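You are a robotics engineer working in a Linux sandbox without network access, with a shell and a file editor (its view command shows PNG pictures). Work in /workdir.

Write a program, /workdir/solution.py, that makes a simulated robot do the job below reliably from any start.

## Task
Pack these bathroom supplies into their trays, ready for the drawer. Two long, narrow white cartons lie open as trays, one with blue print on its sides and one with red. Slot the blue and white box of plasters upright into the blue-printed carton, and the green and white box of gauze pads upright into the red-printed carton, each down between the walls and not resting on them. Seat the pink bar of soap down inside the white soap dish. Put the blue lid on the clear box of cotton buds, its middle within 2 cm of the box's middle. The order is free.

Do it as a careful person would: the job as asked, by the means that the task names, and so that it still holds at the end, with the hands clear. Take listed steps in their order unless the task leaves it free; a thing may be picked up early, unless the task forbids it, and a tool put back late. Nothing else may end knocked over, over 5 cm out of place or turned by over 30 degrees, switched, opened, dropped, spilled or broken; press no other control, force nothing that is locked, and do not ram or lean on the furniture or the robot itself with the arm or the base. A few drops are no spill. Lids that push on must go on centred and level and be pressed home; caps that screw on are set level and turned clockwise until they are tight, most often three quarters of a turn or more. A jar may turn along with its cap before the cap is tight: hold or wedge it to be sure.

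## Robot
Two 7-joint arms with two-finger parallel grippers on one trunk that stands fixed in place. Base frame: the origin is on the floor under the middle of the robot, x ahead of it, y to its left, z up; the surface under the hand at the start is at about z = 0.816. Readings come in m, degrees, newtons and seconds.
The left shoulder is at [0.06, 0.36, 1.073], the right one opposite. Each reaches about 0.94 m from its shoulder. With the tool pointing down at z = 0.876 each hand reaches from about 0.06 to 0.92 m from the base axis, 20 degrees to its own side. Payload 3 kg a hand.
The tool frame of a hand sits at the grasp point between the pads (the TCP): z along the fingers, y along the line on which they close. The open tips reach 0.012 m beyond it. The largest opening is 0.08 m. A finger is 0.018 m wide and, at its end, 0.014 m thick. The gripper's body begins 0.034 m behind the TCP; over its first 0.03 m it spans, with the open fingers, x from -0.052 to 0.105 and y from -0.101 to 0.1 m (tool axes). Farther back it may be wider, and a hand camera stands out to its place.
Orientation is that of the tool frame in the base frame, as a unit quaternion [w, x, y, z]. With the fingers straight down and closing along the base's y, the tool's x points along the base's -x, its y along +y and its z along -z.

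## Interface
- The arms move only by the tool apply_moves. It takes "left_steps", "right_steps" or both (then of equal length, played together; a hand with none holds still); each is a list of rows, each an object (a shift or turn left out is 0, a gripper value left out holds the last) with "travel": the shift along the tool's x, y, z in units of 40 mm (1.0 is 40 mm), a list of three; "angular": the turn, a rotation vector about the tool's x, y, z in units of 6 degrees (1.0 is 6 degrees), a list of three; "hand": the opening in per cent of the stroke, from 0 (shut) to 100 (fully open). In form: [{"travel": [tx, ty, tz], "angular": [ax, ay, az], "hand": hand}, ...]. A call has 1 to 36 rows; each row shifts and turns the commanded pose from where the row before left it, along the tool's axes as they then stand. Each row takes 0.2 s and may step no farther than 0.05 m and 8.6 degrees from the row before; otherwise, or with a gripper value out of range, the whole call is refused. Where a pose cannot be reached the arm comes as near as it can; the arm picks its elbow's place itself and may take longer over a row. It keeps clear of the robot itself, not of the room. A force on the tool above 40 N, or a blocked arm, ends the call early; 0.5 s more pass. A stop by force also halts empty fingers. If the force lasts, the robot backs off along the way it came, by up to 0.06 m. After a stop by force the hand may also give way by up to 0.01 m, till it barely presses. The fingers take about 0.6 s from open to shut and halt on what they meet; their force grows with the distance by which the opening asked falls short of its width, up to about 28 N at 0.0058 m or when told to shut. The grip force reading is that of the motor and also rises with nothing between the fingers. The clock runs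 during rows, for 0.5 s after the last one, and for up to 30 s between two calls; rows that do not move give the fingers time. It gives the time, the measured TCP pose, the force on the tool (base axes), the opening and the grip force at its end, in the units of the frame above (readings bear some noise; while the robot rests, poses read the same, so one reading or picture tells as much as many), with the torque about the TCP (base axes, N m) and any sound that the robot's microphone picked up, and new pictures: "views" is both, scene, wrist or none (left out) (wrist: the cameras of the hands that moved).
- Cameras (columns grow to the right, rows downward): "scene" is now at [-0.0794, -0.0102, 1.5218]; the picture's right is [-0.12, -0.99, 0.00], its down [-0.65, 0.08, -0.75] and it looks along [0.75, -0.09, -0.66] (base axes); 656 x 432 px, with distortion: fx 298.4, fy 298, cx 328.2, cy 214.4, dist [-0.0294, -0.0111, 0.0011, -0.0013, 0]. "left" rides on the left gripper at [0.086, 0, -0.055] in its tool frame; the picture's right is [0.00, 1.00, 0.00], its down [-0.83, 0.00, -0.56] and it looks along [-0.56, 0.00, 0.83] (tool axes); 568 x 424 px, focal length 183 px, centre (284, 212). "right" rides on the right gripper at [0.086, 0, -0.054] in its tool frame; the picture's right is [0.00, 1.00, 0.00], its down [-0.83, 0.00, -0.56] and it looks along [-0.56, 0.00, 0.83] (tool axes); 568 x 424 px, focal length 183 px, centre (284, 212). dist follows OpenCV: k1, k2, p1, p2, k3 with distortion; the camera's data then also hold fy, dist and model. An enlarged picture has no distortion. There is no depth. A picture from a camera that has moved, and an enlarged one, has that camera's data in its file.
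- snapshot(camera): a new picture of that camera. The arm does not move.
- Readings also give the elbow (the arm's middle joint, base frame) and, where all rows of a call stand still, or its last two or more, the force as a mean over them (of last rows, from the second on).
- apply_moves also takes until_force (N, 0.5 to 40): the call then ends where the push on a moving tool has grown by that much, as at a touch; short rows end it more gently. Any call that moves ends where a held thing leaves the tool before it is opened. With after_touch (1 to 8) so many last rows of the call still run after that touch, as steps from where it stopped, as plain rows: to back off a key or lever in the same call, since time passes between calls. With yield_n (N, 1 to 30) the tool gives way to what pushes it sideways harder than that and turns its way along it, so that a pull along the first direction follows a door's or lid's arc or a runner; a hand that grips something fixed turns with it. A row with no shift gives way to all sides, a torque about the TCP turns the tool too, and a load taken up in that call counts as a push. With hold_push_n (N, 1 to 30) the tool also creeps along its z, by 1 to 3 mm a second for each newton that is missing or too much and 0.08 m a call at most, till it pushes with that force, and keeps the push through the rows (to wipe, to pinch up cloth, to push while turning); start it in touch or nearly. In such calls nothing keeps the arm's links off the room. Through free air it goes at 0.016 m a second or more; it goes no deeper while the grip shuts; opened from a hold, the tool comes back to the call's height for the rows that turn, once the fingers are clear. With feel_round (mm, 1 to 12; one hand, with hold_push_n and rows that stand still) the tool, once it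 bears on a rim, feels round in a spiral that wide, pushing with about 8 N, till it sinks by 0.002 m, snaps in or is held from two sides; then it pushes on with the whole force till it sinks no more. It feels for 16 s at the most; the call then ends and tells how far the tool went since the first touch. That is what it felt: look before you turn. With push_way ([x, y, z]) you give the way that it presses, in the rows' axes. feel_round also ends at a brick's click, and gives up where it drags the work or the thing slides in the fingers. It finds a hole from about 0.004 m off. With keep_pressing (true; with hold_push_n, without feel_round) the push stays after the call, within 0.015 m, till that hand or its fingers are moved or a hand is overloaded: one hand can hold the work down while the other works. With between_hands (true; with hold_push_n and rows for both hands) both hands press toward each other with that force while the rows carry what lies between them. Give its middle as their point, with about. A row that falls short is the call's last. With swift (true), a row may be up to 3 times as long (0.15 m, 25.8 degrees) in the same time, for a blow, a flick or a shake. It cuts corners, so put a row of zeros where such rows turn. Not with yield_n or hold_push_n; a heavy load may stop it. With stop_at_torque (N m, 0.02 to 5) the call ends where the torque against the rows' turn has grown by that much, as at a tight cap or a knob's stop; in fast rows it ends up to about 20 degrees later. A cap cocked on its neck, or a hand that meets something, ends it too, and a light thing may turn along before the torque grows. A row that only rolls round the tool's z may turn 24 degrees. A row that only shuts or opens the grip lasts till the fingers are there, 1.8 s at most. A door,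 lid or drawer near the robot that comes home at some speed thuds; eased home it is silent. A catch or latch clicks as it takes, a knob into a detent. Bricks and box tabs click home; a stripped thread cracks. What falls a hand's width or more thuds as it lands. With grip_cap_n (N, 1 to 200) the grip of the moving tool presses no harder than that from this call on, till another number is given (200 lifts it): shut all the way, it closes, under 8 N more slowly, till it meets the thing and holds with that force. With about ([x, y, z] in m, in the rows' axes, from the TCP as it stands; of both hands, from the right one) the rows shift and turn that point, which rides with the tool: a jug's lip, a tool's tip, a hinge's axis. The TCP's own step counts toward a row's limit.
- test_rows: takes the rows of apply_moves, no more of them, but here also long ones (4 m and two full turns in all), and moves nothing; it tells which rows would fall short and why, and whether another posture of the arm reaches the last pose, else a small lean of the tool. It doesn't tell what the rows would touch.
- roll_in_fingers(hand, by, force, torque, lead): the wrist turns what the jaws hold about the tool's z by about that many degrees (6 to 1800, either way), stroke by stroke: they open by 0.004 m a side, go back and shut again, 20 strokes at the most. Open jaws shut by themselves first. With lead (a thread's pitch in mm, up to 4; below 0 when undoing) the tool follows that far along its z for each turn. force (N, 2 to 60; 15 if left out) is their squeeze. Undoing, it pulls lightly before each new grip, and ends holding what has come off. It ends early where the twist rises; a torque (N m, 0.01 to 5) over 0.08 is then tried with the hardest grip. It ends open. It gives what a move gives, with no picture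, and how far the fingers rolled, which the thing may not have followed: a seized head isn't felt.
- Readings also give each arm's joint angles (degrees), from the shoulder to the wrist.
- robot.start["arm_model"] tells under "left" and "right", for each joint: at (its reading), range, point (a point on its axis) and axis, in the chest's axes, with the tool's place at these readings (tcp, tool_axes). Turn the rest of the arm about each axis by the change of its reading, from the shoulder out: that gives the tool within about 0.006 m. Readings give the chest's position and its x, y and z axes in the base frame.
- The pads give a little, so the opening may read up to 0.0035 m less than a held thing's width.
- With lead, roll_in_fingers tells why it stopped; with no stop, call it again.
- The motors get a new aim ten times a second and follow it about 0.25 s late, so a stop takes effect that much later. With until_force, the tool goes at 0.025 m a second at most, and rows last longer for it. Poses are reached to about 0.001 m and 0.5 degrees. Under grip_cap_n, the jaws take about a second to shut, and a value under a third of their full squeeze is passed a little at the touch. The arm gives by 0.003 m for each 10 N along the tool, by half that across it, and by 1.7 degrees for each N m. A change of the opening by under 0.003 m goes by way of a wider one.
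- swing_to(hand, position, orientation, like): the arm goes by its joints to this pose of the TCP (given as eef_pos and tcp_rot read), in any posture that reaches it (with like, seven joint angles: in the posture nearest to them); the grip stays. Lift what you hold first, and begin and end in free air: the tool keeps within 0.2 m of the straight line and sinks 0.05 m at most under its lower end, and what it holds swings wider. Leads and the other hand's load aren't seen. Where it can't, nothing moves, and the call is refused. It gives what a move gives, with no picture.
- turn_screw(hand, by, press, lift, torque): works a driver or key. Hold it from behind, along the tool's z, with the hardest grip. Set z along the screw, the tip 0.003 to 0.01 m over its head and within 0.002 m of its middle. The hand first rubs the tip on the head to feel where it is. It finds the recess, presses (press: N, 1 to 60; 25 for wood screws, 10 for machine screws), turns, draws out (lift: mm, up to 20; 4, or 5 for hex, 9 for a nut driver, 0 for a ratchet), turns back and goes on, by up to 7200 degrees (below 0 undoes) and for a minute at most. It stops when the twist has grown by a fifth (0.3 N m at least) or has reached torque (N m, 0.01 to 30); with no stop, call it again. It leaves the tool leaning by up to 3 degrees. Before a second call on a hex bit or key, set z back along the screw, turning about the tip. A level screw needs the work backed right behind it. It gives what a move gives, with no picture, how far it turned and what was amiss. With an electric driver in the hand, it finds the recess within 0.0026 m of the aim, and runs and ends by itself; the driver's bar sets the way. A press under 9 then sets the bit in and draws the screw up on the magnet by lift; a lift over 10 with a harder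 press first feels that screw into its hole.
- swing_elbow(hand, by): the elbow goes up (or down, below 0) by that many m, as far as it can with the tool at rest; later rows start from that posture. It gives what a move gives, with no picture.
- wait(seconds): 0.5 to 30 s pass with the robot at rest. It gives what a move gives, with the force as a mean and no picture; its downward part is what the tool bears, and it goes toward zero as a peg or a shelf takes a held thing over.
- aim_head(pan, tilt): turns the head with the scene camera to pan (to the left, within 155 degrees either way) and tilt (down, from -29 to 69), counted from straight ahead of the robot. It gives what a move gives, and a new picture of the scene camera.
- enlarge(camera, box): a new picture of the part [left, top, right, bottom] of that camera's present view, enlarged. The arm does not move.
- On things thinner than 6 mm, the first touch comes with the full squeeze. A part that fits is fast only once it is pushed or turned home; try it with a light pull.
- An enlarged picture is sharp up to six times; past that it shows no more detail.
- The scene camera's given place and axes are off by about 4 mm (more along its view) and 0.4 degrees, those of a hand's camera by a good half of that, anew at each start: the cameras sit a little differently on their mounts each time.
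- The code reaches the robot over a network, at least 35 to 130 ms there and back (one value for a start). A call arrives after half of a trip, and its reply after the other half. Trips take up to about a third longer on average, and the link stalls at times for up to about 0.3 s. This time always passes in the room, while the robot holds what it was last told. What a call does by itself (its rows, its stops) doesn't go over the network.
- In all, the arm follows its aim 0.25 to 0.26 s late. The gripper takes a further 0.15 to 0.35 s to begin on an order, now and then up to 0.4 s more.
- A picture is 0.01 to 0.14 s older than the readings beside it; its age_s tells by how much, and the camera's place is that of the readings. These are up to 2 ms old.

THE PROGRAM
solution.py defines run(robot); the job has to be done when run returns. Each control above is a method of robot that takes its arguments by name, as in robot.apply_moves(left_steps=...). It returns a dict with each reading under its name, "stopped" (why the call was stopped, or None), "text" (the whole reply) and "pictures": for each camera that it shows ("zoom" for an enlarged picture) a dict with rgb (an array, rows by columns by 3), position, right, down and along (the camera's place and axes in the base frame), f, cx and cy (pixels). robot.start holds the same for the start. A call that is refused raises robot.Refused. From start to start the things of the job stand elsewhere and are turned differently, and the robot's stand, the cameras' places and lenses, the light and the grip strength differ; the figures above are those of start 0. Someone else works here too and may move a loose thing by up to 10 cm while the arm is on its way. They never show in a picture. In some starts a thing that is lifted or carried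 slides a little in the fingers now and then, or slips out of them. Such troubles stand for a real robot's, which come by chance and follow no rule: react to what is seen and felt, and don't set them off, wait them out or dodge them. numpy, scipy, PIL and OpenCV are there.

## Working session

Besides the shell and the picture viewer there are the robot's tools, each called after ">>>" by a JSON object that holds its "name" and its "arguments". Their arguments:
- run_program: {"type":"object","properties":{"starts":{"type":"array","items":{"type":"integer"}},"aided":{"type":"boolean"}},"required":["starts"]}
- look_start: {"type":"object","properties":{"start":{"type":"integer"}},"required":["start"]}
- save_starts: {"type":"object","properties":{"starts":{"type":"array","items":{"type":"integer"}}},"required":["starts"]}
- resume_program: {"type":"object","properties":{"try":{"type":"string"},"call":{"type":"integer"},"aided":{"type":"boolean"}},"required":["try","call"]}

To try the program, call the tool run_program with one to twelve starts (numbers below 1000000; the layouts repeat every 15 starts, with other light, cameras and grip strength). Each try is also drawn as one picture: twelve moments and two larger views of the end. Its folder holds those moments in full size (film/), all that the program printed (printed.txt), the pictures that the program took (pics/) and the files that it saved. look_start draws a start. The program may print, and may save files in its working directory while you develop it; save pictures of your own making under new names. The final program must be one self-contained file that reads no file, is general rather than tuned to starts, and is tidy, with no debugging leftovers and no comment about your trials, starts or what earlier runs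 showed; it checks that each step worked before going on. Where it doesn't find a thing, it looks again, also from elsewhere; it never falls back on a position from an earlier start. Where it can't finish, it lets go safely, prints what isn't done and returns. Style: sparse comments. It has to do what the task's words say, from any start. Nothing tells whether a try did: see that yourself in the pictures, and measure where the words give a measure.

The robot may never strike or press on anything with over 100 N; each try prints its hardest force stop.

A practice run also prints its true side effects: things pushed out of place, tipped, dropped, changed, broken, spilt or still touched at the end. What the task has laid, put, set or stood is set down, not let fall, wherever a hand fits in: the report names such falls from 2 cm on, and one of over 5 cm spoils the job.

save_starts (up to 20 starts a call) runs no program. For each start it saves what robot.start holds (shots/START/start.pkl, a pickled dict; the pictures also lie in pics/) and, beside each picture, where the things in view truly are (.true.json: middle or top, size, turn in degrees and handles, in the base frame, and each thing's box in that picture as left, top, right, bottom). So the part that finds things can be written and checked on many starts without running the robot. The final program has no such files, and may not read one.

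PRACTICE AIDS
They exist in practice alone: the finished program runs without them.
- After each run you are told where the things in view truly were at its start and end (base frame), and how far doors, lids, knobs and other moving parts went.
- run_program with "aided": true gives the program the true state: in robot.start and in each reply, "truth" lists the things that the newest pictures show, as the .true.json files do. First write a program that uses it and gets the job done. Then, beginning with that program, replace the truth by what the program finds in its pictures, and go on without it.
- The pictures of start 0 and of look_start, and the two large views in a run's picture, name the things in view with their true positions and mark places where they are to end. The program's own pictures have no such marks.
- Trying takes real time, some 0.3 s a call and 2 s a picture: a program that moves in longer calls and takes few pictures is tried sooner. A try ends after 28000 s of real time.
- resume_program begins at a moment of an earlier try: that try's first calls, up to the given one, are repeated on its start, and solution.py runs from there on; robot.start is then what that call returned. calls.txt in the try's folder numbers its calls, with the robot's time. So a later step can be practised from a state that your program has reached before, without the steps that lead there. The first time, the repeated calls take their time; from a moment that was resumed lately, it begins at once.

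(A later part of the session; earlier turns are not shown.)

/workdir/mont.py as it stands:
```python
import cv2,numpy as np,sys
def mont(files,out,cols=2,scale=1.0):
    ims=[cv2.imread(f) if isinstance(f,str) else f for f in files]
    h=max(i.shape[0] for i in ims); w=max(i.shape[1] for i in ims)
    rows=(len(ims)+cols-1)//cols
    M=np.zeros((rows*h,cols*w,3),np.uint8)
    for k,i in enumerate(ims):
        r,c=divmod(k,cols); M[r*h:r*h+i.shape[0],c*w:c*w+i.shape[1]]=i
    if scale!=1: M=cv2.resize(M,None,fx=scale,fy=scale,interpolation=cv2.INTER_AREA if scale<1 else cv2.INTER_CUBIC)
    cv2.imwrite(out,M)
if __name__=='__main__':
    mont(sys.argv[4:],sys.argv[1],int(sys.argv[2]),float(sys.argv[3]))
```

```bash
cd /workdir && cat src/h_job.py dev/spy.py
```

```text
# ---------------------------------------------------------------- the job

ORDER = ("soap", "lid", "gauze", "plasters")
ATTEMPTS = 5
# How far a packed thing's middle may lie from its home's, along it and across it.
LEEWAY = {"plasters": (0.06, 0.008), "gauze": (0.06, 0.008), "lid": (0.01, 0.01), "soap": (0.02, 0.018)}


class Errand:
    """Takes one thing to its goal along a plan."""

    def __init__(self, lookout, plan):
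        self.lookout, self.body, self.rng, self.plan = lookout, lookout.body, lookout.rng, plan
        self.name, self.hand, self.style = plan.name, plan.hand, plan.style
        self.origin = lookout.things[self.name]
        self.held = self.grip_view = None

    def way(self):
        return self.body.way(self.hand)

    def sight(self, pose, margin):
        view = self.lookout.look(self.hand, outline(self.name, pose, margin), fingers=self.name not in BOXES)
        return self.lookout.masked(view, self.name)

    def track(self):
        """Where the thing lies now; it must not have moved much."""
        was = self.lookout.things[self.name]
        fit = refine(self.name, was, [self.sight(was, 0.02)], level_freedom(0.008, 7), self.rng)
        step = compose(inverse(self.origin), fit.pose)
        if fit.score < SURE[self.name] - 0.08 or np.linalg.norm(step.p) > 0.006 or abs(heading(step.R)) > 5 * DEG:
            raise Setback("it is not where it was")
        self.lookout.things[self.name] = fit.pose
        return fit.pose

    def holding(self):
        return self.held is not None and abs(self.body.width(self.hand) - SIZE[self.name][1]) < 0.006

    def pick(self):
        body, hand, plan = self.body, self.hand, self.plan
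        entry, *path, grasp = plan.approach
        self.lookout.park(OTHER[hand])
        body.grip(hand, self.style.opening)
        body.swing(hand, entry, plan.q_entry)
        for pace in (0.035, 0.012):
            body.go(hand, *path, pace=pace)
            tool, held = plan.grasp(self.track(), plan.pick_genes[None])
            grasp = pose_way(tool, grasp[3])[0]
            path = [raised(grasp, self.style.low)]
        if body.feel(hand, grasp, 5) and self.way()[2] > grasp[2] + 0.003:
            raise Setback("a finger met something on the way down")
        self.held = Pose(held.p[0], held.R[0])
        body.grip(hand, 0, self.style.squeeze)
        if not self.holding():
            raise Setback("the grip missed")
        thing = compose(body.pose(hand), self.held)
        self.grip_view = self.sight(thing, 0.015), thing
        fit = refine(self.name, thing, self.grip_view[:1], (0.01, 0.001, 0, 0, 0, 2 * DEG), self.rng)
        if fit.score < 0.35 or np.linalg.norm(fit.pose.p - thing.p) > 0.008:
            raise Setback("the grip is off its mark")
        body.go(hand, raised(grasp, 0.012), pace=0.006)

    def check_hold(self):
        """Measures how the thing sits in the fingers, as it may have slid."""
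        if not self.holding():
            raise Setback("it is no longer in the fingers")
        tool = self.body.pose(self.hand)
        thing = compose(tool, self.held)
        views = [self.sight(thing, 0.015)]
        same, slid = (refine(self.name, thing, views, freedom, self.rng, self.grip_view) for freedom in
                      (np.zeros(6), (0.012, 0.001, 0.012, DEG, 20 * DEG, 2 * DEG)))
        if slid.score > same.score + 0.04 and slid.score > 0.35:
            self.held = compose(inverse(tool), slid.pose)
        elif same.score < 0.25:
            raise Setback("it has shifted in the fingers")

    def carry(self, goal):
        """Brings the thing over its goal; gives the way point at which it is there."""
        self.check_hold()
        path = self.plan.plan_carry(self.body.joints(self.hand), self.way(), self.held, goal)
        if path is None:
            raise Setback("there is no clear way to carry it")
        self.body.go(self.hand, *path[:-1], pace=0.02)
        return self.aim(goal)

    def aim(self, goal):
        self.check_hold()
        genes = self.plan.carry_genes * (np.arange(len(self.plan.carry_genes)) > 0)
        return self.plan.seat(goal, self.held, genes[None], self.way()[3])[0]

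    def check_home(self):
        name = HOME[self.name]
        home = self.lookout.things[name]
        load = outline(self.name, compose(self.body.pose(self.hand), self.held), 0.003)
        view = self.lookout.look(self.hand, outline(name, home, 0.025)).without([load])
        fit = refine(name, home, [view], level_freedom(0.002, 1.5), self.rng)
        if fit.share > 0.12 and fit.score < SURE[name] - 0.22:
            raise Setback(f"the {name} is not where it was")

    def lower(self, seat):
        """Lowers the thing into its seat; true if it went all the way."""
        body, hand = self.body, self.hand
        if self.name == "lid":
            near, *hook = self.plan.plan_hook(body.joints(hand), body.way(hand, seat[3]), self.held, seat)
            body.go(hand, near, pace=0.005)
            met = body.press(hand, hook, 4, 0.002) or body.feel(hand, raised(hook[-1], -0.01), 5, 0.002)
            return met and self.way()[2] < seat[2] + 0.004
        body.go(hand, raised(seat, self.style.drop - 0.012), pace=0.005)
        met = body.feel(hand, raised(seat, -0.008 * (self.name in BOXES)), 3.5, 0.003)
        return (met or self.name == "soap") and self.way()[2] < seat[2] + 0.012

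    def deliver(self, goal):
        seat = self.carry(goal)
        for shift in ((0, 0), (0, 0), (0.002, 0.002), (-0.002, -0.002)):
            self.check_home()
            if self.lower(seat + np.r_[goal.R[:, :2] @ shift, 0, 0, 0]):
                return self.release()
            self.body.go(self.hand, raised(self.way(), 0.012), raised(seat, self.style.drop), pace=0.006)
            seat = self.aim(goal)
        raise Setback("it would not go into its seat")

    def release(self):
        self.lookout.things[self.name] = compose(self.body.pose(self.hand), self.held)
        self.held = None
        self.body.grip(self.hand, self.body.width(self.hand) + (0.01 if self.name == "soap" else 0.025))

    def put_back(self):
        """Sets the thing down where it was taken from."""
        spot = Pose(np.r_[self.origin.p[:2], self.lookout.rest(self.name)], about(2, heading(self.origin.R)))
        thing = compose(self.body.pose(self.hand), self.held)
        if np.linalg.norm((thing.p - spot.p)[:2]) > 0.015:
            self.plan.carry_bounds[1:4] = 0
            self.plan.carry_genes[1:4] = 0
            try:
                self.carry(spot)
            except Setback as setback:
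                print(f"Putting back the {self.name}: {setback}.")
        if self.holding():
            thing = compose(self.body.pose(self.hand), self.held)
            self.body.feel(self.hand, raised(self.way(), spot.p[2] - thing.p[2] - 0.006), 3.5)

    def withdraw(self):
        """Lets go safely and takes the hand out of the way."""
        body, hand = self.body, self.hand
        if self.holding():
            self.put_back()
        if self.held is not None:
            self.release()
        if self.way()[2] < self.lookout.table + HIGH - 0.03:
            clear = max(self.lookout.rest(self.name) + self.style.height + self.style.drop - self.way()[2], 0)
            body.play({hand: [raised(self.way(), max(clear, 0.04))]}, 0.01)
            self.plan.clutter = self.lookout.clutter()
            body.play({hand: self.plan.plan_leave(body.joints(hand), self.way(), body.width(hand))})
        body.grip(hand, STROKE)
        self.lookout.park(hand)


class Packer:
    def __init__(self, robot):
        self.body, self.rng = Body(robot), np.random.default_rng(0)
        self.lookout = Lookout(self.body, self.rng)
        self.things, self.done, self.attempts = self.lookout.things, set(), Counter()

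    def prepare(self):
        self.lookout.calibrate()
        tiles = self.lookout.survey()
        for name in (*BOXES, *CARTONS, "bud box", "lid", "soap", "dish"):
            self.lookout.find(name, tiles)
        self.lookout.scan()

    def goal(self, name):
        home = self.things[HOME[name]]
        return Pose(np.r_[home.p[:2], self.lookout.table + SEATED[name]], home.R)

    def plan(self, name):
        plans, effort = [], 4 if name == "soap" else 2
        for hand, arm in self.body.arms.items():
            if all(np.linalg.norm((self.things[n].p - arm.shoulder)[:2]) < 0.9 for n in (name, HOME[name])):
                planner = Planner(arm, name, self.lookout.rooms(name, hand), self.lookout.table, self.rng)
                q = self.lookout.parking(hand)[1]
                plans.append(planner.plan_job(q, self.things[name], self.goal(name), effort))
        return min((plan for plan in plans if np.isfinite(plan.cost)), key=lambda plan: plan.cost, default=None)

    def choose(self, names):
        """The first thing with room to spare, or else the one with the most."""
        plans = []
        for name in names:
            if all(n in self.things or self.lookout.find(n) for n in (name, HOME[name])):
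                plans += filter(None, [self.plan(name)])
            if plans and plans[-1].gap > 0.006:
                break
        return max(plans, key=lambda plan: plan.gap, default=None)

    def verify(self, name):
        """Looks afresh whether a thing is packed."""
        self.done.discard(name)
        if not self.lookout.find(name):
            return
        thing = self.things[name]
        seated = abs(thing.p[2] - self.lookout.table - SEATED[name]) < 0.004 and tilt_of(thing) < 8 * DEG
        if name == "lid" and seated:
            self.things["bud box"] = Pose(np.r_[thing.p[:2], self.lookout.rest("bud box")], about(2, heading(thing.R)))
        elif not self.lookout.find(HOME[name]) and name != "lid":
            return
        if seated and (np.abs(compose(inverse(self.things[HOME[name]]), thing).p[:2]) < LEEWAY[name]).all():
            self.done.add(name)

    def pack(self, plan):
        name, errand = plan.name, Errand(self.lookout, plan)
        self.attempts[name] += 1
        try:
            errand.pick()
            errand.deliver(self.goal(name))
        except Setback as setback:
            print(f"The {name}: {setback}.")
        finally:
            errand.withdraw()
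        self.verify(name)

    def work(self):
        unchecked = set()
        while True:
            plan = self.choose([n for n in ORDER if n not in self.done and self.attempts[n] < ATTEMPTS])
            if plan:
                unchecked = set(self.done)
                self.pack(plan)
            elif unchecked:
                self.verify(unchecked.pop())
            else:
                return


def run(robot):
    packer = Packer(robot)
    try:
        packer.prepare()
        packer.work()
        packer.lookout.park(*HANDS)
    except Setback as setback:
        print(f"Stopped: {setback}.")
    for name in ORDER:
        print(f"{name} -> {HOME[name]}: {'done' if name in packer.done else 'NOT DONE'}")

# ---- dev only: logging
import pickle, time, inspect as _inspect, traceback
OUT = open('out.txt', 'w')
_print = print
def print(*a): _print(*a); _print('>>', *a, file=OUT, flush=True)
def say(*a): _print(*a, file=OUT, flush=True)
np.set_printoptions(precision=1, suppress=True, linewidth=200)
NAMES = {'box of plasters': 'plasters', 'box of gauze pads': 'gauze', 'cotton bud box lid': 'lid', 'bar of soap': 'soap', 'cotton bud box': 'bud box', 'soap dish': 'dish'}
LOG = []; TRUE = {}; OTHERS = {}; K = []; NCALL = [0]; PIC = [0]
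def where():
    out, name = [], ''
    for f in _inspect.stack(0)[2:]:
        if f.function in ('inspect', 'survey', 'calibrate', 'scan', 'track', 'pick', 'check_hold', 'check_home', 'lower', 'withdraw', 'carry', 'guesses', 'release', 'put_back', 'locate'):
            L = f.frame.f_locals; return f.function + ' ' + str(L.get('name') or getattr(L.get('self'), 'name', ''))
    return ''
_call = Body.call
def call(self, control, **a):
    r = _call(self, control, **a); NCALL[0] += 1; tag = where().strip()
    for o in r.get('truth') or []:
        n = NAMES.get(o['name'])
        if o['name'] == 'toothpaste box' and 'centre' in o and K:
            cs = [k for k in CARTONS if k in TRUE] if all(k in TRUE for k in CARTONS) else []
            if cs: n = min(cs, key=lambda k: np.linalg.norm(np.array(TRUE[k]['centre']) - o['centre']))
            elif all(k in K[0].things for k in CARTONS): n = min(CARTONS, key=lambda k: np.linalg.norm(K[0].things[k].p - o['centre']))
        if n == 'dish' and 'centre' not in o: o = dict(o, centre=[*o['top'][:2], 0.828])
        if n and 'centre' in o:
            if n in TRUE and np.linalg.norm(np.array(TRUE[n]['centre']) - o['centre']) > 0.0025 and not (ERR and ERR[0].name == n and ERR[0].held is not None):
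                say('   MOVED', n, TRUE[n]['centre'], TRUE[n]['yaw'], '->', o['centre'], o['yaw'], o.get('tilt'), 'at', tag, self.state['time'])
            TRUE[n] = dict(o, seen=len(LOG))
    for cam, p in (r.get('pictures') or {}).items():
        cam = a.get('camera', cam)
        LOG.append(dict(tag=tag, cam=cam, pic=p, call=NCALL[0], fix=self.fixes[cam].copy(), true=dict(TRUE), things={n: tuple(p) for n, p in K[0].things.items()} if K else {},
                        state={k: v for k, v in self.state.items() if k not in ('pictures', 'text', 'arm_model', 'truth')}))
    if r.get('stopped') and 'as much as was asked' not in r['stopped']: say('   STOP', tag, 'call', NCALL[0], r['stopped'][:110])
    return r
Body.call = call
def off(n, p):
    if n not in TRUE or p is None: return ''
    o = TRUE[n]; R = about(2, o['yaw'] * DEG)
    return f"err {(p.p - o['centre']) @ R * 1e3} {wrap(heading(p.R) - o['yaw'] * DEG, np.pi) / DEG:.1f} tilt {tilt_of(p) / DEG:.0f}/{o.get('tilt')}" + ('' if o['seen'] == len(LOG) - 1 else ' (old)')
FITS = []; ERR = []
_refine = refine
def refine(*a):
    f = _refine(*a); FITS.append(f); return f
def spy(cls, method, after):
    old = getattr(cls, method)
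    def new(self, *a, **k):
        del FITS[:]; t = time.process_time()
        try: r = old(self, *a, **k)
        except Setback as e:
            say(f'  {method} failed #{len(LOG) - 1} call {NCALL[0]}:', e, [f'{f.score:.2f}/{f.share:.2f}' for f in FITS[-3:]]); raise
        say(f'  {method} #{len(LOG) - 1} c{NCALL[0]}', after(self, r, *a, **k), ' '.join(f'{f.score:.2f}/{f.share:.2f}' for f in FITS[-2:])); del FITS[:]
        return r
    setattr(cls, method, new)
spy(Lookout, 'inspect', lambda s, r, n, g, *a: f"{n} {'NONE' if r is None else (r.p * 1e3).round()} {off(n, r)}")
spy(Lookout, 'calibrate', lambda s, r: f"table {s.table:.4f}")
spy(Lookout, 'scan', lambda s, r: f"wall {s.wall:.3f} {len(s.cloud)}")
spy(Errand, 'track', lambda s, r: off(s.name, r))
spy(Errand, 'pick', lambda s, r: f"w {s.body.width(s.hand)} t {s.body.state['time']}")
spy(Errand, 'check_hold', lambda s, r: off(s.name, compose(s.body.pose(s.hand), s.held)) + f" held {s.held.p * 1e3}")
spy(Errand, 'check_home', lambda s, r: '')
spy(Errand, 'lower', lambda s, r, seat: f"{r} miss {(s.way() - seat)[:3] * 1e3}")
spy(Packer, 'verify', lambda s, r, n: f"{n} {'DONE' if n in s.done else 'UNDONE'} t {s.body.state['time']}")
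spy(Packer, 'plan', lambda s, r, n, *a: f"PLAN {n} " + ('NONE' if r is None else f"{r.hand} cost {r.cost:.1f} gap {r.gap * 1e3:.0f} grasp {r.pick_genes[[1, 2, 4]] / DEG} tilt {r.carry_genes[2:4] / DEG}"))
_cal = calibrate
def calibrate(*a):
    r = _cal(*a); say('  cal', r[0] * 1e3, round(r[1], 4), r[2]); return r
_init, _einit = Packer.__init__, Errand.__init__
def init(self, robot): _init(self, robot); K.append(self)
def einit(self, *a): _einit(self, *a); ERR[:] = [self]
Packer.__init__, Errand.__init__ = init, einit
_run = run
def run(robot):
    try: _run(robot)
    except Exception: say(traceback.format_exc()); raise
    finally:
        say('END t', K[0].body.state['time'], 'cpu %.0f' % time.process_time(), 'pics', len(LOG), 'calls', NCALL[0])
        pickle.dump(LOG, open('log.pkl', 'wb'))
        L = K[0].lookout; pickle.dump(dict(table=L.table, wall=L.wall, cloud=L.cloud, fixes=K[0].body.fixes, start={k: v for k, v in robot.start.items()}), open('room.pkl', 'wb'))
```

```bash
cd /workdir && ls runs | tail -5; cat runs/015_start0/out.txt; cat dev/data.py; cat dev/t1.py; cat dev/vl.py
```

```text
014_start7
014_start8
014_start9
015_start0
015_start10
  cal [ 1.7  1.1 -1.8 -1.2  4.7  0.1] 0.8162 548
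  cal [-0.2 -0.2  2.7  0.7 -1.8 -3.3] 0.8161 489
  calibrate #11 c21 table 0.8162 
  inspect #19 c31 plasters [395. 207. 872.] err [-0.8  1.1  3.7] -0.6 tilt 0/0 0.84/1.00 0.83/1.00
  inspect #21 c35 gauze [377.  80. 869.] err [-0.6 -1.   0.7] 0.3 tilt 0/0 0.77/1.00 0.67/1.00
  inspect #22 c37 blue carton [470.  79. 835.]  0.66/1.00 0.70/1.00
  inspect #23 c40 red carton [ 470. -200.  835.]  0.50/1.00 0.49/1.00
  inspect #24 c42 bud box [362. -80. 829.] err [-0.2  1.6  0.2] 0.4 tilt 0/0 0.66/1.00 0.66/1.00
  inspect #26 c46 lid [ 325. -274.  822.] err [1.4 0.3 0.2] 0.1 tilt 0/0 0.77/1.00 0.76/1.00
  inspect #28 c50 soap [676. -87. 831.] err [1.1 0.4 0.2] 0.5 tilt 0/0 0.72/1.00 0.72/1.00
  inspect #29 c52 dish [ 823. -118.  828.] err [ 0.7 -1.1  0.2] 0.2 tilt 0/0 0.40/1.00 0.36/1.00
  scan #39 c72 wall 1.046 45710 
  plan #39 c72 PLAN soap right cost 4.4 gap 30 grasp [ 6.5  1.4 -1.4] tilt [-2.4  1.8] 
  track #40 c76 err [0.6 0.3 0.2] 0.6 tilt 0/0 0.72/1.00
  track #41 c78 err [0.4 0.1 0.2] 1.1 tilt 0/0 0.70/1.00
  pick #42 c82 w 0.0545 t 122.4 0.61/0.52
  check_hold #43 c83 err [-0.4  0.1 -0.6] 0.1 tilt 1/0 held [-7.6  0.   5.2] 0.58/0.48 0.61/0.52
  check_hold #44 c85 err [-1.  -0.2 -2.9] 1.0 tilt 10/14 held [-9.5  0.6  8.4] 0.62/0.50 0.68/0.56
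  check_home #45 c86  0.81/0.36
  lower #45 c88 True miss [ 0.2 -0.3 -0.6] 
   MOVED soap [0.824, -0.119, 0.857] -64.0 -> [0.828, -0.119, 0.84] -65.0 0 at release soap 134.9
  inspect #47 c97 soap [ 827. -121.  842.] err [ 1.4 -1.5  2. ] 1.1 tilt 8/0 0.72/1.00 0.67/1.00
  inspect #48 c99 dish [ 824. -118.  828.] err [ 1.2 -0.7  0.2] 0.1 tilt 0/0 0.46/0.78 0.40/0.73
  verify #48 c99 soap UNDONE t 152.0 
  plan #48 c99 PLAN soap right cost 5.8 gap 27 grasp [19.9  5.8  7.6] tilt [-1.8 -0.5] 
  track #49 c103 err [ 1.2 -0.6  1.8] -0.9 tilt 8/0 0.72/1.00
  track #50 c105 err [ 1.3 -0.4  1.8] -1.0 tilt 8/0 0.71/1.00
   MOVED soap [0.828, -0.119, 0.84] -65.0 -> [0.825, -0.121, 0.84] -65.0 11 at pick soap 168.9
  pick failed #50 call 106: a finger met something on the way down []
>> The soap: a finger met something on the way down.
  inspect #52 c114 soap [ 826. -121.  840.] err [0.8 0.8 0.2] 0.0 tilt 0/11 0.73/1.00 0.72/1.00
  inspect #53 c116 dish [ 824. -119.  828.] err [ 1.1 -1.1  0.2] 0.1 tilt 0/0 0.45/0.75 0.40/0.68
  verify #53 c116 soap DONE t 185.5 
  plan #53 c116 PLAN lid left cost 0.6 gap 28 grasp [-0.5  0.   0. ] tilt [0. 0.] 
  track #54 c121 err [ 0.6 -0.7  0.2] -0.0 tilt 0/0 0.80/1.00
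  track #55 c123 err [ 0.9 -0.5  0.2] 0.1 tilt 0/0 0.79/1.00
  pick #56 c127 w 0.0707 t 207.9 0.78/0.73
  check_hold #57 c128 err [-0.1  0.  -0.3] 0.0 tilt 0/0 held [0.1 0.  7.9] 0.76/0.73 0.78/0.73
  check_hold #58 c130 err [-0.2 -0.2 -0.1] 0.2 tilt 0/0 held [0.1 0.  7.9] 0.77/0.73 0.79/0.75
  check_home #59 c131  0.64/0.30
   MOVED bud box [0.36, -0.08, 0.829] -90.0 -> [0.362, -0.078, 0.829] -89.0 0 at lower lid 218.2
  lower #59 c133 False miss [ 0.4  1.1 11.3] 
  check_hold #60 c135 err [ 0.4 -0.1 -0.2] 0.4 tilt 0/0 held [0.1 0.  7.9] 0.78/0.73 0.79/0.73
  check_home #61 c136  0.62/0.31
  lower #61 c138 False miss [ 1.2  1.  11.4] 
  check_hold #62 c140 err [ 0.1 -0.1 -0.5] 0.2 tilt 0/1 held [0.1 0.  7.9] 0.76/0.73 0.79/0.73
  check_home failed #63 call 141: the bud box is not where it was ['0.44/0.30']
>> The lid: the bud box is not where it was.
  check_hold #64 c142 err [ 0.1 -0.1 -0.5] 0.2 tilt 0/1 held [0.1 0.  7.9] 0.76/0.73 0.79/0.73
  check_hold #65 c144 err [ 0.7  0.  -0.3] 0.1 tilt 0/1 held [0.1 0.  7.9] 0.78/0.73 0.78/0.73
  inspect #67 c154 lid [ 325. -276.  822.] err [1.6 0.9 0.2] 0.2 tilt 0/0 0.78/1.00 0.77/1.00
  inspect #68 c156 bud box [365. -80. 829.] err [1.8 1.1 0.2] -0.1 tilt 0/0 0.68/1.00 0.64/1.00
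  verify #68 c156 lid UNDONE t 254.6 
  plan #68 c156 PLAN lid left cost 0.6 gap 28 grasp [-0.8  0.   0. ] tilt [0. 0.] 
  track #69 c161 err [ 1.3 -0.2  0.2] 0.1 tilt 0/0 0.80/1.00
  track #70 c163 err [ 1.2 -0.1  0.2] 0.1 tilt 0/0 0.79/1.00
  pick #71 c167 w 0.0705 t 276.4 0.77/0.73
  check_hold #72 c168 err [ 0.9  0.4 -0.1] 0.3 tilt 0/0 held [0.1 0.  7.9] 0.78/0.72 0.78/0.73
  check_hold #73 c170 err [ 1.2 -0.4  0.5] -0.1 tilt 0/1 held [0.1 0.  7.9] 0.78/0.72 0.79/0.73
  check_home #74 c171  0.66/0.31
  lower #74 c173 False miss [ 0.6  1.1 10.7] 
  check_hold #75 c175 err [0.9 0.1 0.2] 0.1 tilt 0/1 held [0.1 0.  7.9] 0.78/0.72 0.79/0.73
  check_home #76 c176  0.59/0.30
  lower #76 c178 False miss [ 1.3  0.9 10.8] 
  check_hold #77 c180 err [ 1.6 -0.3 -0.3] 0.6 tilt 0/0 held [0.1 0.  7.9] 0.78/0.72 0.79/0.72
  check_home failed #78 call 181: the bud box is not where it was ['0.42/0.21']
>> The lid: the bud box is not where it was.
  check_hold #79 c182 err [ 1.6 -0.3 -0.3] 0.6 tilt 0/0 held [0.1 0.  7.9] 0.78/0.72 0.79/0.73
  check_hold #80 c184 err [0.8 0.6 0.8] 0.4 tilt 0/1 held [0.1 0.  7.9] 0.77/0.72 0.78/0.73
   MOVED lid [0.325, -0.274, 0.822] -90.0 -> [0.329, -0.275, 0.822] -90.0 0 at release lid 305.8
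  inspect #82 c194 lid [ 329. -276.  822.] err [1.1 0.1 0.2] 0.2 tilt 0/0 0.79/1.00 0.77/1.00
  inspect #83 c196 bud box [368. -79. 829.] err [1.7 1.2 0.2] -0.2 tilt 0/0 0.67/1.00 0.64/1.00
  verify #83 c196 lid UNDONE t 323.7 
  plan #83 c196 PLAN lid left cost 1.1 gap 24 grasp [-0.5  0.   0. ] tilt [0. 0.] 
  track #84 c201 err [ 0.3 -0.9  0.2] 0.3 tilt 0/0 0.80/1.00
  track #85 c203 err [ 0.4 -0.9  0.2] 0.2 tilt 0/0 0.79/1.00
  pick #86 c207 w 0.0703 t 345.2 0.77/0.72
  check_hold #87 c208 err [ 0.3  0.1 -0.3] 0.0 tilt 0/0 held [0.1 0.  7.9] 0.77/0.72 0.79/0.73
  check_hold #88 c210 err [ 0.6  0.3 -0.3] -0.1 tilt 0/0 held [0.1 0.  7.9] 0.78/0.72 0.79/0.75
  check_home #89 c211  0.53/0.30
   MOVED bud box [0.367, -0.077, 0.829] -89.0 -> [0.37, -0.075, 0.829] -89.0 0 at lower lid 355.9
  lower #89 c213 False miss [ 1.2  1.6 10.3] 
  check_hold #90 c215 err [ 0.8 -0.1  0.5] -0.1 tilt 0/0 held [0.1 0.  7.9] 0.78/0.72 0.79/0.72
  check_home #91 c216  0.56/0.19
  lower #91 c219 True miss [2.2 1.  0.2] 
   MOVED lid [0.37, -0.077, 0.84] -89.0 -> [0.375, -0.077, 0.84] -89.0 0 at release lid 367.9
   MOVED bud box [0.37, -0.076, 0.829] -89.0 -> [0.373, -0.076, 0.829] -89.0 0 at release lid 367.9
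  inspect #93 c228 lid [375. -78. 840.] err [1.  0.2 0.2] 0.0 tilt 0/0 0.83/1.00 0.81/1.00
  verify #93 c228 lid DONE t 383.6 
  plan #93 c228 PLAN gauze left cost 6.6 gap 12 grasp [11.8  0.   0. ] tilt [0. 0.] 
  track #94 c233 err [-0.8 -0.9  0.7] 0.4 tilt 0/0 0.83/1.00
  track #95 c235 err [-0.8 -1.   0.7] 0.3 tilt 0/0 0.81/1.00
  pick #96 c239 w 0.0257 t 407.5 0.71/0.79
  check_hold #97 c240 err [-1.4  0.1  0.4] 0.0 tilt 0/0 held [-6.5  0.  30.8] 0.93/0.79 0.95/0.79
  check_hold #98 c242 err [-0.2 -0.1  1.1] -0.3 tilt 0/0 held [-7.2  0.2 30.5] 0.83/0.79 0.90/0.79
  check_home #99 c243  0.55/0.31
  lower #99 c245 True miss [ 0.5 -1.2  0.3] 
  inspect #101 c254 gauze [ 470. -203.  872.] err [1.6 0.4 0.7] 0.2 tilt 0/0 0.41/1.00 0.80/1.00
  inspect #102 c256 red carton [ 471. -200.  835.] err [-0.2  0.9  0.2] -0.8 tilt 0/0 0.31/0.74 0.47/0.54
  verify #102 c256 gauze DONE t 441.6 
  plan #102 c256 PLAN plasters left cost 0.4 gap 50 grasp [0.1 0.  0. ] tilt [0. 0.] 
  track #103 c261 err [2.3 0.5 3.7] 0.1 tilt 0/0 0.79/1.00
  track #104 c263 err [1.5 0.5 3.7] -0.1 tilt 0/0 0.74/1.00
  pick #105 c267 w 0.0252 t 464.1 0.50/0.87
  check_hold #106 c268 err [1.7 0.1 3. ] 0.1 tilt 0/1 held [-0.1  0.  31.5] 0.94/0.85 0.94/0.85
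  check_hold #107 c270 err [1.7 0.8 2.9] -0.3 tilt 0/1 held [ 0.7 -0.4 31.4] 0.87/0.85 0.92/0.85
  check_home #108 c271  0.66/0.31
  lower #108 c273 True miss [-0.2 -0.1  2.9] 
  inspect #110 c282 plasters [470.  75. 872.] err [-1.7  0.3  0.7] -0.2 tilt 0/0 0.83/1.00 0.84/1.00
  inspect #111 c284 blue carton [471.  79. 835.] err [1.3 0.5 0.2] -0.1 tilt 0/0 0.51/0.53 0.61/0.54
  verify #111 c284 plasters DONE t 494.3 
  inspect #113 c289 gauze [ 470. -203.  872.] err [1.6 0.4 0.7] 0.2 tilt 0/0 0.81/1.00 0.80/1.00
  inspect #114 c291 red carton [ 471. -200.  835.] err [-0.1  1.3  0.2] -0.9 tilt 0/0 0.31/0.75 0.44/0.53
  verify #114 c291 gauze DONE t 505.8 
  inspect #116 c295 soap [ 826. -122.  840.] err [1.  0.9 0.2] -0.0 tilt 0/11 0.73/1.00 0.72/1.00
  inspect #117 c297 dish [ 824. -118.  828.] err [ 1.  -1.   0.2] -0.2 tilt 0/0 0.44/0.76 0.38/0.68
  verify #117 c297 soap DONE t 511.6 
  inspect #119 c301 lid [375. -78. 840.] err [1.  0.1 0.2] -0.1 tilt 0/0 0.83/1.00 0.81/1.00
  verify #119 c301 lid DONE t 516.7 
>> soap -> dish: done
>> lid -> bud box: done
>> gauze -> red carton: done
>> plasters -> blue carton: done
END t 518.9 cpu 77 pics 120 calls 302
import sys,pickle,glob,time,os
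sys.path.insert(0,'/workdir'); sys.path.insert(0,'/workdir/dev')
from mont import mont
def parts(*names): return ''.join(open(f'/workdir/src/{n}.py').read() for n in names)
exec(parts('a_head','b_arm','c_plan','e_view'))
np.set_printoptions(precision=2,suppress=True,linewidth=200)
RUNS=['008_start0']+[f'013_start{i}' for i in range(1,7)]+[f'014_start{i}' for i in (7,8,9,11,12,13,14)]
if os.environ.get("R"): RUNS=[r for r in RUNS if r[-1] not in "2346" or r[-2]=="1"]
def load(r): return pickle.load(open(f'/workdir/runs/{r}/log.pkl','rb'))
def tpose(e,n):
    o=e['true'][n]; return Pose(np.array(o['centre'],float),about(2,o['yaw']*DEG))
def tool(e):
    w,x,y,z=e['state'][e['cam']+'_tcp_rot']; return Pose(np.array(e['state'][e['cam']+'_eef_pos']),Rotation.from_quat([x,y,z,w]).as_matrix())
def put(im,t):
    im=np.ascontiguousarray(im); cv2.putText(im,t,(3,14),0,0.5,(0,255,255),1); return im
exec(open('/workdir/dev/data.py').read()); exec(parts('f_find'))
rng=np.random.default_rng(0)
def err(n,p,t):
    d=(p.p-t.p)@t.R*1e3; return np.r_[d[:2],wrap(heading(p.R)-heading(t.R),2*np.pi if n in BOXES else np.pi)/DEG]
def mk(e,n,held=None):
    v=View(e['pic'],e['fix'])
    if e['cam']!='scene': v.hide([place(tool(e),h) for h in hand_hulls(e['state'][e['cam']+'_grip_width'])])
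    v.hide([outline(b,tpose(e,b),0.003) for b in BOXES if b!=n and b!=held and n not in BOXES and b in e['true']])
    if held: v.hide([outline(held,tpose(e,held),0.003)])
    return v
if __name__=='__main__':
  kinds=sys.argv[1].split(','); names=sys.argv[2].split(',') if len(sys.argv)>2 else list(SIZE); R={}
  for r in RUNS:
    for i,e in enumerate(load(r)):
        kind,_,n=e['tag'].partition(' ')
        if kind not in kinds or n not in names: continue
        t=tpose(e,n); held={h:k for k,h in HOME.items()}[n] if kind=='drop' else None
        v=mk(e,n,held); t0=time.time()
        if kind in('above','final'): F=search(n,v,t.p+[0.013,-0.011,0],0.05,rng)
        else: F=[refine(n,nudged(t,np.array([0.002,-0.002,0,0,0,2*DEG])),[v],level_freedom(0.005,5),rng)]
        far=[f.score for f in F[1:] if np.linalg.norm(f.pose.p-F[0].pose.p)>0.01]
        R.setdefault((kind,n),[]).append(np.r_[err(n,F[0].pose,t),F[0].score,F[0].share,max(far+[0]),time.time()-t0,RUNS.index(r),i])
  for k,a in R.items():
    a=np.array(a); print(k,'mean',a[:,:3].mean(0),'sd',a[:,:3].std(0),'max',np.abs(a[:,:3]).max(0),'score %.2f..%.2f share %.2f rival %.2f t %.1f'%(a[:,3].min(),a[:,3].max(),a[:,4].min(),a[:,5].max(),a[:,6].mean()))
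    if os.environ.get('V'): print(a)
# usage: vl.py cols scale run:tag[#k],tag ...
import sys,pickle,glob; sys.path.insert(0,'.')
from mont import mont
import cv2
ims=[]
for a in sys.argv[3:]:
    r,t=a.split(':'); L=pickle.load(open(glob.glob(f'runs/{r}')[0]+'/log.pkl','rb'))
    for tag in t.split(','):
        tag,_,k=tag.partition('#')
        E=[(int(tag),L[int(tag)])] if tag.isdigit() else [(i,e) for i,e in enumerate(L) if e['tag']==tag]
        for i,e in ([E[int(k)]] if k else E):
            im=e['pic']['rgb'][...,::-1].copy(); cv2.putText(im,f"{r[-3:]} {i} {e['tag']}",(3,20),0,0.7,(0,255,255),2); ims.append(im)
mont(ims,'view/a.png',int(sys.argv[1]),float(sys.argv[2]))
```

```bash
cd /workdir && cat runs/015_start10/out.txt; ls runs/015_start10; ls dev view
```

```text
  cal [ 2.2  0.5 -0.2  3.9 -5.   4.3] 0.8156 551
  cal [-0.6  0.8 -2.9  2.9  0.3 -1.7] 0.8159 510
  calibrate #11 c21 table 0.8157 
  inspect #19 c31 plasters [325. 204. 871.] err [ 0.2 -0.6  3.2] -0.7 tilt 0/0 0.87/1.00 0.84/1.00
  inspect #21 c35 gauze [310.  64. 868.] err [-0.5 -0.8  0.2] 0.3 tilt 0/0 0.81/1.00 0.75/1.00
  inspect #22 c38 blue carton [421.  30. 835.]  0.67/1.00 0.61/1.00
  inspect #23 c40 red carton NONE  0.42/1.00 0.42/1.00
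  inspect #24 c42 red carton [ 421. -248.  835.]  0.44/1.00 0.44/1.00
  inspect #25 c44 bud box [ 312. -129.  829.] err [-1.3  2.  -0.3] 0.7 tilt 0/0 0.69/1.00 0.68/1.00
  inspect #26 c46 lid NONE  0.19/1.00 0.19/1.00
  inspect #28 c50 lid [ 319. -535.  822.] err [-0.3  1.3 -0.3] -0.1 tilt 0/0 0.81/1.00 0.80/1.00
  inspect #30 c54 soap [ 647. -146.  831.] err [ 1.2  0.5 -0.3] -0.3 tilt 0/0 0.74/1.00 0.73/1.00
  inspect #31 c56 dish [ 775. -264.  828.] err [ 0.6 -0.2 -0.3] -0.2 tilt 0/0 0.28/1.00 0.26/1.00
  scan #41 c76 wall 1.000 42318 
  plan #41 c76 PLAN soap right cost 6.2 gap 21 grasp [21.1 -0.7 -0.8] tilt [0.  6.3] 
  track #42 c80 err [ 0.2  0.3 -0.3] 0.1 tilt 0/0 0.73/1.00
  track #43 c82 err [ 0.3  0.2 -0.3] 0.4 tilt 0/0 0.73/1.00
  pick #44 c86 w 0.0544 t 132.5 0.64/0.61
  check_hold #45 c87 err [-0.1  0.2 -2.1] 0.3 tilt 1/0 held [ 3.8 -0.1 11.8] 0.51/0.70 0.64/0.70
  check_hold #46 c89 err [-1.4  0.4 -2.8] 0.3 tilt 5/7 held [ 2.6 -0.1 11. ] 0.64/0.70 0.72/0.64
  check_home #47 c90  0.74/0.21
  lower #47 c92 True miss [ 0.8 -0.8 -0.7] 
   MOVED soap [0.776, -0.267, 0.853] -94.0 -> [0.776, -0.27, 0.84] -93.0 0 at release soap 146.1
  inspect #49 c101 soap [ 777. -270.  840.] err [-0.1  1.1 -0.3] -0.5 tilt 0/0 0.58/1.00 0.56/1.00
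  inspect #50 c103 dish [ 776. -265.  828.] err [ 0.5 -0.5 -0.3] -0.7 tilt 0/0 0.45/0.78 0.30/0.72
  verify #50 c103 soap DONE t 163.7 
  plan #50 c103 PLAN lid right cost 2.7 gap 31 grasp [6.8 0.  0. ] tilt [0. 0.] 
  track #51 c107 err [-0.8  1.2 -0.3] -0.0 tilt 0/0 0.79/1.00
  track #52 c109 err [-0.5  1.5 -0.3] -0.0 tilt 0/0 0.79/1.00
  pick #53 c113 w 0.0707 t 180.3 0.75/0.73
  check_hold #54 c114 err [ 0.3  1.8 -1.3] -0.0 tilt 0/0 held [-2.3  1.4 10.1] 0.68/0.77 0.79/0.78
  check_hold #55 c116 err [ 0.1  1.3 -1.4] -0.3 tilt 0/0 held [-2.3  1.4 10.1] 0.80/0.77 0.80/0.75
  check_home #56 c117  0.89/0.16
  lower #56 c120 True miss [-2.2 -1.1 -1. ] 
  inspect #58 c129 lid [ 310. -129.  840.] err [-1.   1.7 -0.3] -0.2 tilt 0/0 0.83/1.00 0.83/1.00
  verify #58 c129 lid DONE t 213.2 
  plan #58 c129 PLAN gauze left cost 0.6 gap 45 grasp [0. 0. 0.] tilt [0. 0.] 
  track #59 c134 err [-0.7 -0.4  0.2] 0.7 tilt 0/0 0.81/1.00
  track #60 c136 err [-0.5 -0.5  0.2] 0.6 tilt 0/0 0.80/1.00
  pick #61 c140 w 0.0254 t 236.8 0.62/0.76
  check_hold #62 c141 err [ 0.6 -0.2  0.4] -0.1 tilt 0/1 held [-0.   0.  31.5] 0.93/0.76 0.95/0.76
  check_hold #63 c143 err [ 0.3 -0.7  0.3] 0.0 tilt 0/1 held [-0.   0.  31.5] 0.89/0.76 0.91/0.76
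  check_home #64 c144  0.58/0.34
  lower #64 c146 True miss [0.7 0.2 1.1] 
  inspect #66 c155 gauze [ 422. -248.  871.] err [-0.  -0.8  0.2] -0.6 tilt 0/0 0.83/1.00 0.83/1.00
  inspect #67 c157 red carton [ 422. -248.  835.] err [-1.9  1.7 -0.3] -0.8 tilt 0/0 0.29/0.75 0.52/0.55
  verify #67 c157 gauze DONE t 269.3 
  plan #67 c157 PLAN plasters right cost 0.5 gap 50 grasp [0. 0. 0.] tilt [0. 0.] 
  track #68 c161 err [-3.  -0.4  3.2] -0.9 tilt 0/0 0.79/1.00
  track #69 c163 err [-3.8 -0.2  3.2] -1.1 tilt 0/0 0.72/1.00
  pick failed #70 call 166: the grip is off its mark ['0.22/0.99']
>> The plasters: the grip is off its mark.
  inspect #72 c176 plasters [324. 204. 871.] err [ 0.1 -0.5  3.2] -0.5 tilt 0/0 0.87/1.00 0.85/1.00
  inspect #73 c179 blue carton [422.  30. 835.] err [-0.4  1.8 -0.3] -0.3 tilt 0/0 0.68/1.00 0.63/1.00
  verify #73 c179 plasters UNDONE t 315.2 
  plan #73 c179 PLAN plasters right cost 0.5 gap 50 grasp [0.1 0.  0. ] tilt [0. 0.] 
  track #74 c183 err [-2.7 -0.3  3.2] -0.5 tilt 0/0 0.79/1.00
  track #75 c185 err [-3.4  0.1  3.2] -0.7 tilt 0/0 0.73/1.00
  pick failed #76 call 188: the grip is off its mark ['0.15/0.97']
>> The plasters: the grip is off its mark.
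  inspect #78 c198 plasters [323. 204. 871.] err [ 0.4 -0.2  3.2] -0.5 tilt 0/0 0.86/1.00 0.84/1.00
  inspect #79 c201 blue carton [422.  31. 835.] err [-0.6  1.6 -0.3] -0.3 tilt 0/0 0.65/1.00 0.60/1.00
  verify #79 c201 plasters UNDONE t 363.0 
  plan #79 c201 PLAN plasters right cost 0.5 gap 50 grasp [-0.2  0.   0. ] tilt [0. 0.] 
  track #80 c205 err [-2.9 -0.   3.2] -0.6 tilt 0/0 0.78/1.00
  track #81 c207 err [-3.8 -0.1  3.2] -0.8 tilt 0/0 0.73/1.00
  pick failed #82 call 210: the grip is off its mark ['0.15/0.99']
>> The plasters: the grip is off its mark.
  inspect #84 c220 plasters [323. 204. 871.] err [ 0.2 -0.6  3.2] -0.4 tilt 0/0 0.87/1.00 0.85/1.00
  inspect #85 c223 blue carton [422.  30. 835.] err [-0.4  1.8 -0.3] -0.2 tilt 0/0 0.70/1.00 0.65/1.00
  verify #85 c223 plasters UNDONE t 411.0 
  plan #85 c223 PLAN plasters right cost 0.5 gap 50 grasp [-0.1  0.   0. ] tilt [0. 0.] 
  track #86 c227 err [-3.  -0.6  3.2] -0.6 tilt 0/0 0.78/1.00
  track #87 c229 err [-3.6 -0.4  3.2] -0.7 tilt 0/0 0.73/1.00
  pick failed #88 call 232: the grip is off its mark ['0.17/0.99']
>> The plasters: the grip is off its mark.
  inspect #90 c242 plasters [323. 204. 871.] err [ 0.3 -0.7  3.2] -0.2 tilt 0/0 0.84/1.00 0.85/1.00
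  inspect #91 c245 blue carton [421.  30. 835.] err [-0.5  1.4 -0.3] -0.2 tilt 0/0 0.67/1.00 0.62/1.00
  verify #91 c245 plasters UNDONE t 457.5 
  plan #91 c245 PLAN plasters right cost 0.5 gap 50 grasp [-0.2  0.   0. ] tilt [0. 0.] 
  track #92 c249 err [-2.8 -0.7  3.2] -0.5 tilt 0/0 0.79/1.00
  track #93 c251 err [-3.6 -0.2  3.2] -0.6 tilt 0/0 0.74/1.00
  pick failed #94 call 254: the grip is off its mark ['0.21/0.99']
>> The plasters: the grip is off its mark.
  inspect #96 c264 plasters [322. 204. 871.] err [ 0.  -0.9  3.2] -0.5 tilt 0/0 0.87/1.00 0.85/1.00
  inspect #97 c267 blue carton [421.  30. 835.] err [-0.4  1.4 -0.3] -0.2 tilt 0/0 0.68/1.00 0.63/1.00
  verify #97 c267 plasters UNDONE t 504.1 
  inspect #99 c271 soap [ 777. -270.  840.] err [-0.1  1.1 -0.3] -0.4 tilt 0/0 0.58/1.00 0.56/1.00
  inspect #100 c273 dish [ 776. -265.  828.] err [ 0.2 -0.5 -0.3] -0.7 tilt 0/0 0.41/0.77 0.32/0.75
  verify #100 c273 soap DONE t 511.2 
  inspect #102 c277 lid [ 310. -129.  840.] err [-0.8  1.6 -0.3] -0.3 tilt 0/0 0.83/1.00 0.82/1.00
  verify #102 c277 lid DONE t 516.4 
  inspect #104 c281 gauze [ 422. -248.  871.] err [-0.  -0.7  0.2] -0.6 tilt 0/0 0.83/1.00 0.83/1.00
  inspect #105 c283 red carton [ 422. -249.  835.] err [-1.5  1.6 -0.3] -0.9 tilt 0/0 0.28/0.75 0.47/0.54
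  verify #105 c283 gauze DONE t 523.4 
>> soap -> dish: done
>> lid -> bud box: done
>> gauze -> red carton: done
>> plasters -> blue carton: NOT DONE
END t 525.6 cpu 83 pics 106 calls 284
calls.txt
film
film.png
log.pkl
out.txt
pics
printed.txt
room.pkl
solution.py
dev:
base.py
cal.py
data.py
e1.py
e2.py
e3.py
e4.py
f1.py
f_find_v1.py
job1.py
kin.py
lay.py
p1.py
spy.py
st.py
t1.py
t10.py
t11.py
t12.py
t13.py
t14.py
t2.py
t3.py
t4.py
t5.py
t6.py
t7.py
t8.py
t9.py
v1.py
v2.py
v3.py
vis.py
vl.py
vlog.py
x1.py

view:
a.png
b.png
m0.png
m1.png
m2.png
```

```bash
cd /workdir && grep -n -i -B2 -A14 "hook" dev/job1.py | head -80; sed -n 125,140p runs/015_start0/calls.txt | cut -c1-300; python3 dev/vl.py 3 0.8 "015_start0:24,58,59,61,63,68"
```

```text
145-            near = raised(seat, s.drop - 0.012); TAG[0] = 'seat ' + name
146-            if name == 'lid':
147:                near, *hook = P.plan_hook(b.joints(hand), b.way(hand, seat[3]), held, seat)
148-                b.go(hand, near, pace=0.005)
149:                if not b.play({hand: hook}, 0.002, until_force=4): b.feel(hand, raised(hook[-1], -0.01), 5, 0.002)
150-            else:
151-                b.go(hand, near, pace=0.005); self.show(hand, 'near', near)
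152-                b.feel(hand, raised(seat, -0.008 * (name != 'soap')), 3.5, 0.003)
153-            self.show(hand, 'touch', seat)
154-            self.in_hand(name, hand, held, 'touch')
155-        except Setback as e:
156-            print('   LOST?', e, b.width(hand)); TAG[0] = 'lost ' + name; b.call('wait', seconds=1); b.view(hand); print('  ', TRUE[name])
157-            if b.width(hand) > 0.01: raise
158-            HELD[0] = None; b.grip(hand, 0.08); b.go(hand, raised(b.way(hand), 0.05)); self.things[name] = true(name)
159-            b.go(hand, *P.plan_leave(b.joints(hand), b.way(hand), b.width(hand))); self.park(hand); self.above(name, 'fallen')
160-            raise
161-        b.grip(hand, b.width(hand) + (0.01 if name == 'soap' else 0.025)); self.show(hand, 'opened', seat)
162-        b.go(hand, raised(b.way(hand), s.drop), pace=0.01)
163-        self.things[name] = compose(way_pose(seat), held); self.locate(name, hand, 'after'); HELD[0] = None
125 206.2 s apply_moves
126 206.3 s enlarge
127 207.9 s apply_moves
128 208.0 s enlarge
129 212.6 s apply_moves
130 212.6 s enlarge
131 212.8 s enlarge
132 214.5 s apply_moves
133 218.2 s apply_moves
134 220.1 s apply_moves
135 220.2 s enlarge
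136 220.4 s enlarge
137 222.2 s apply_moves
138 225.7 s apply_moves
139 227.7 s apply_moves
140 227.8 s enlarge
```

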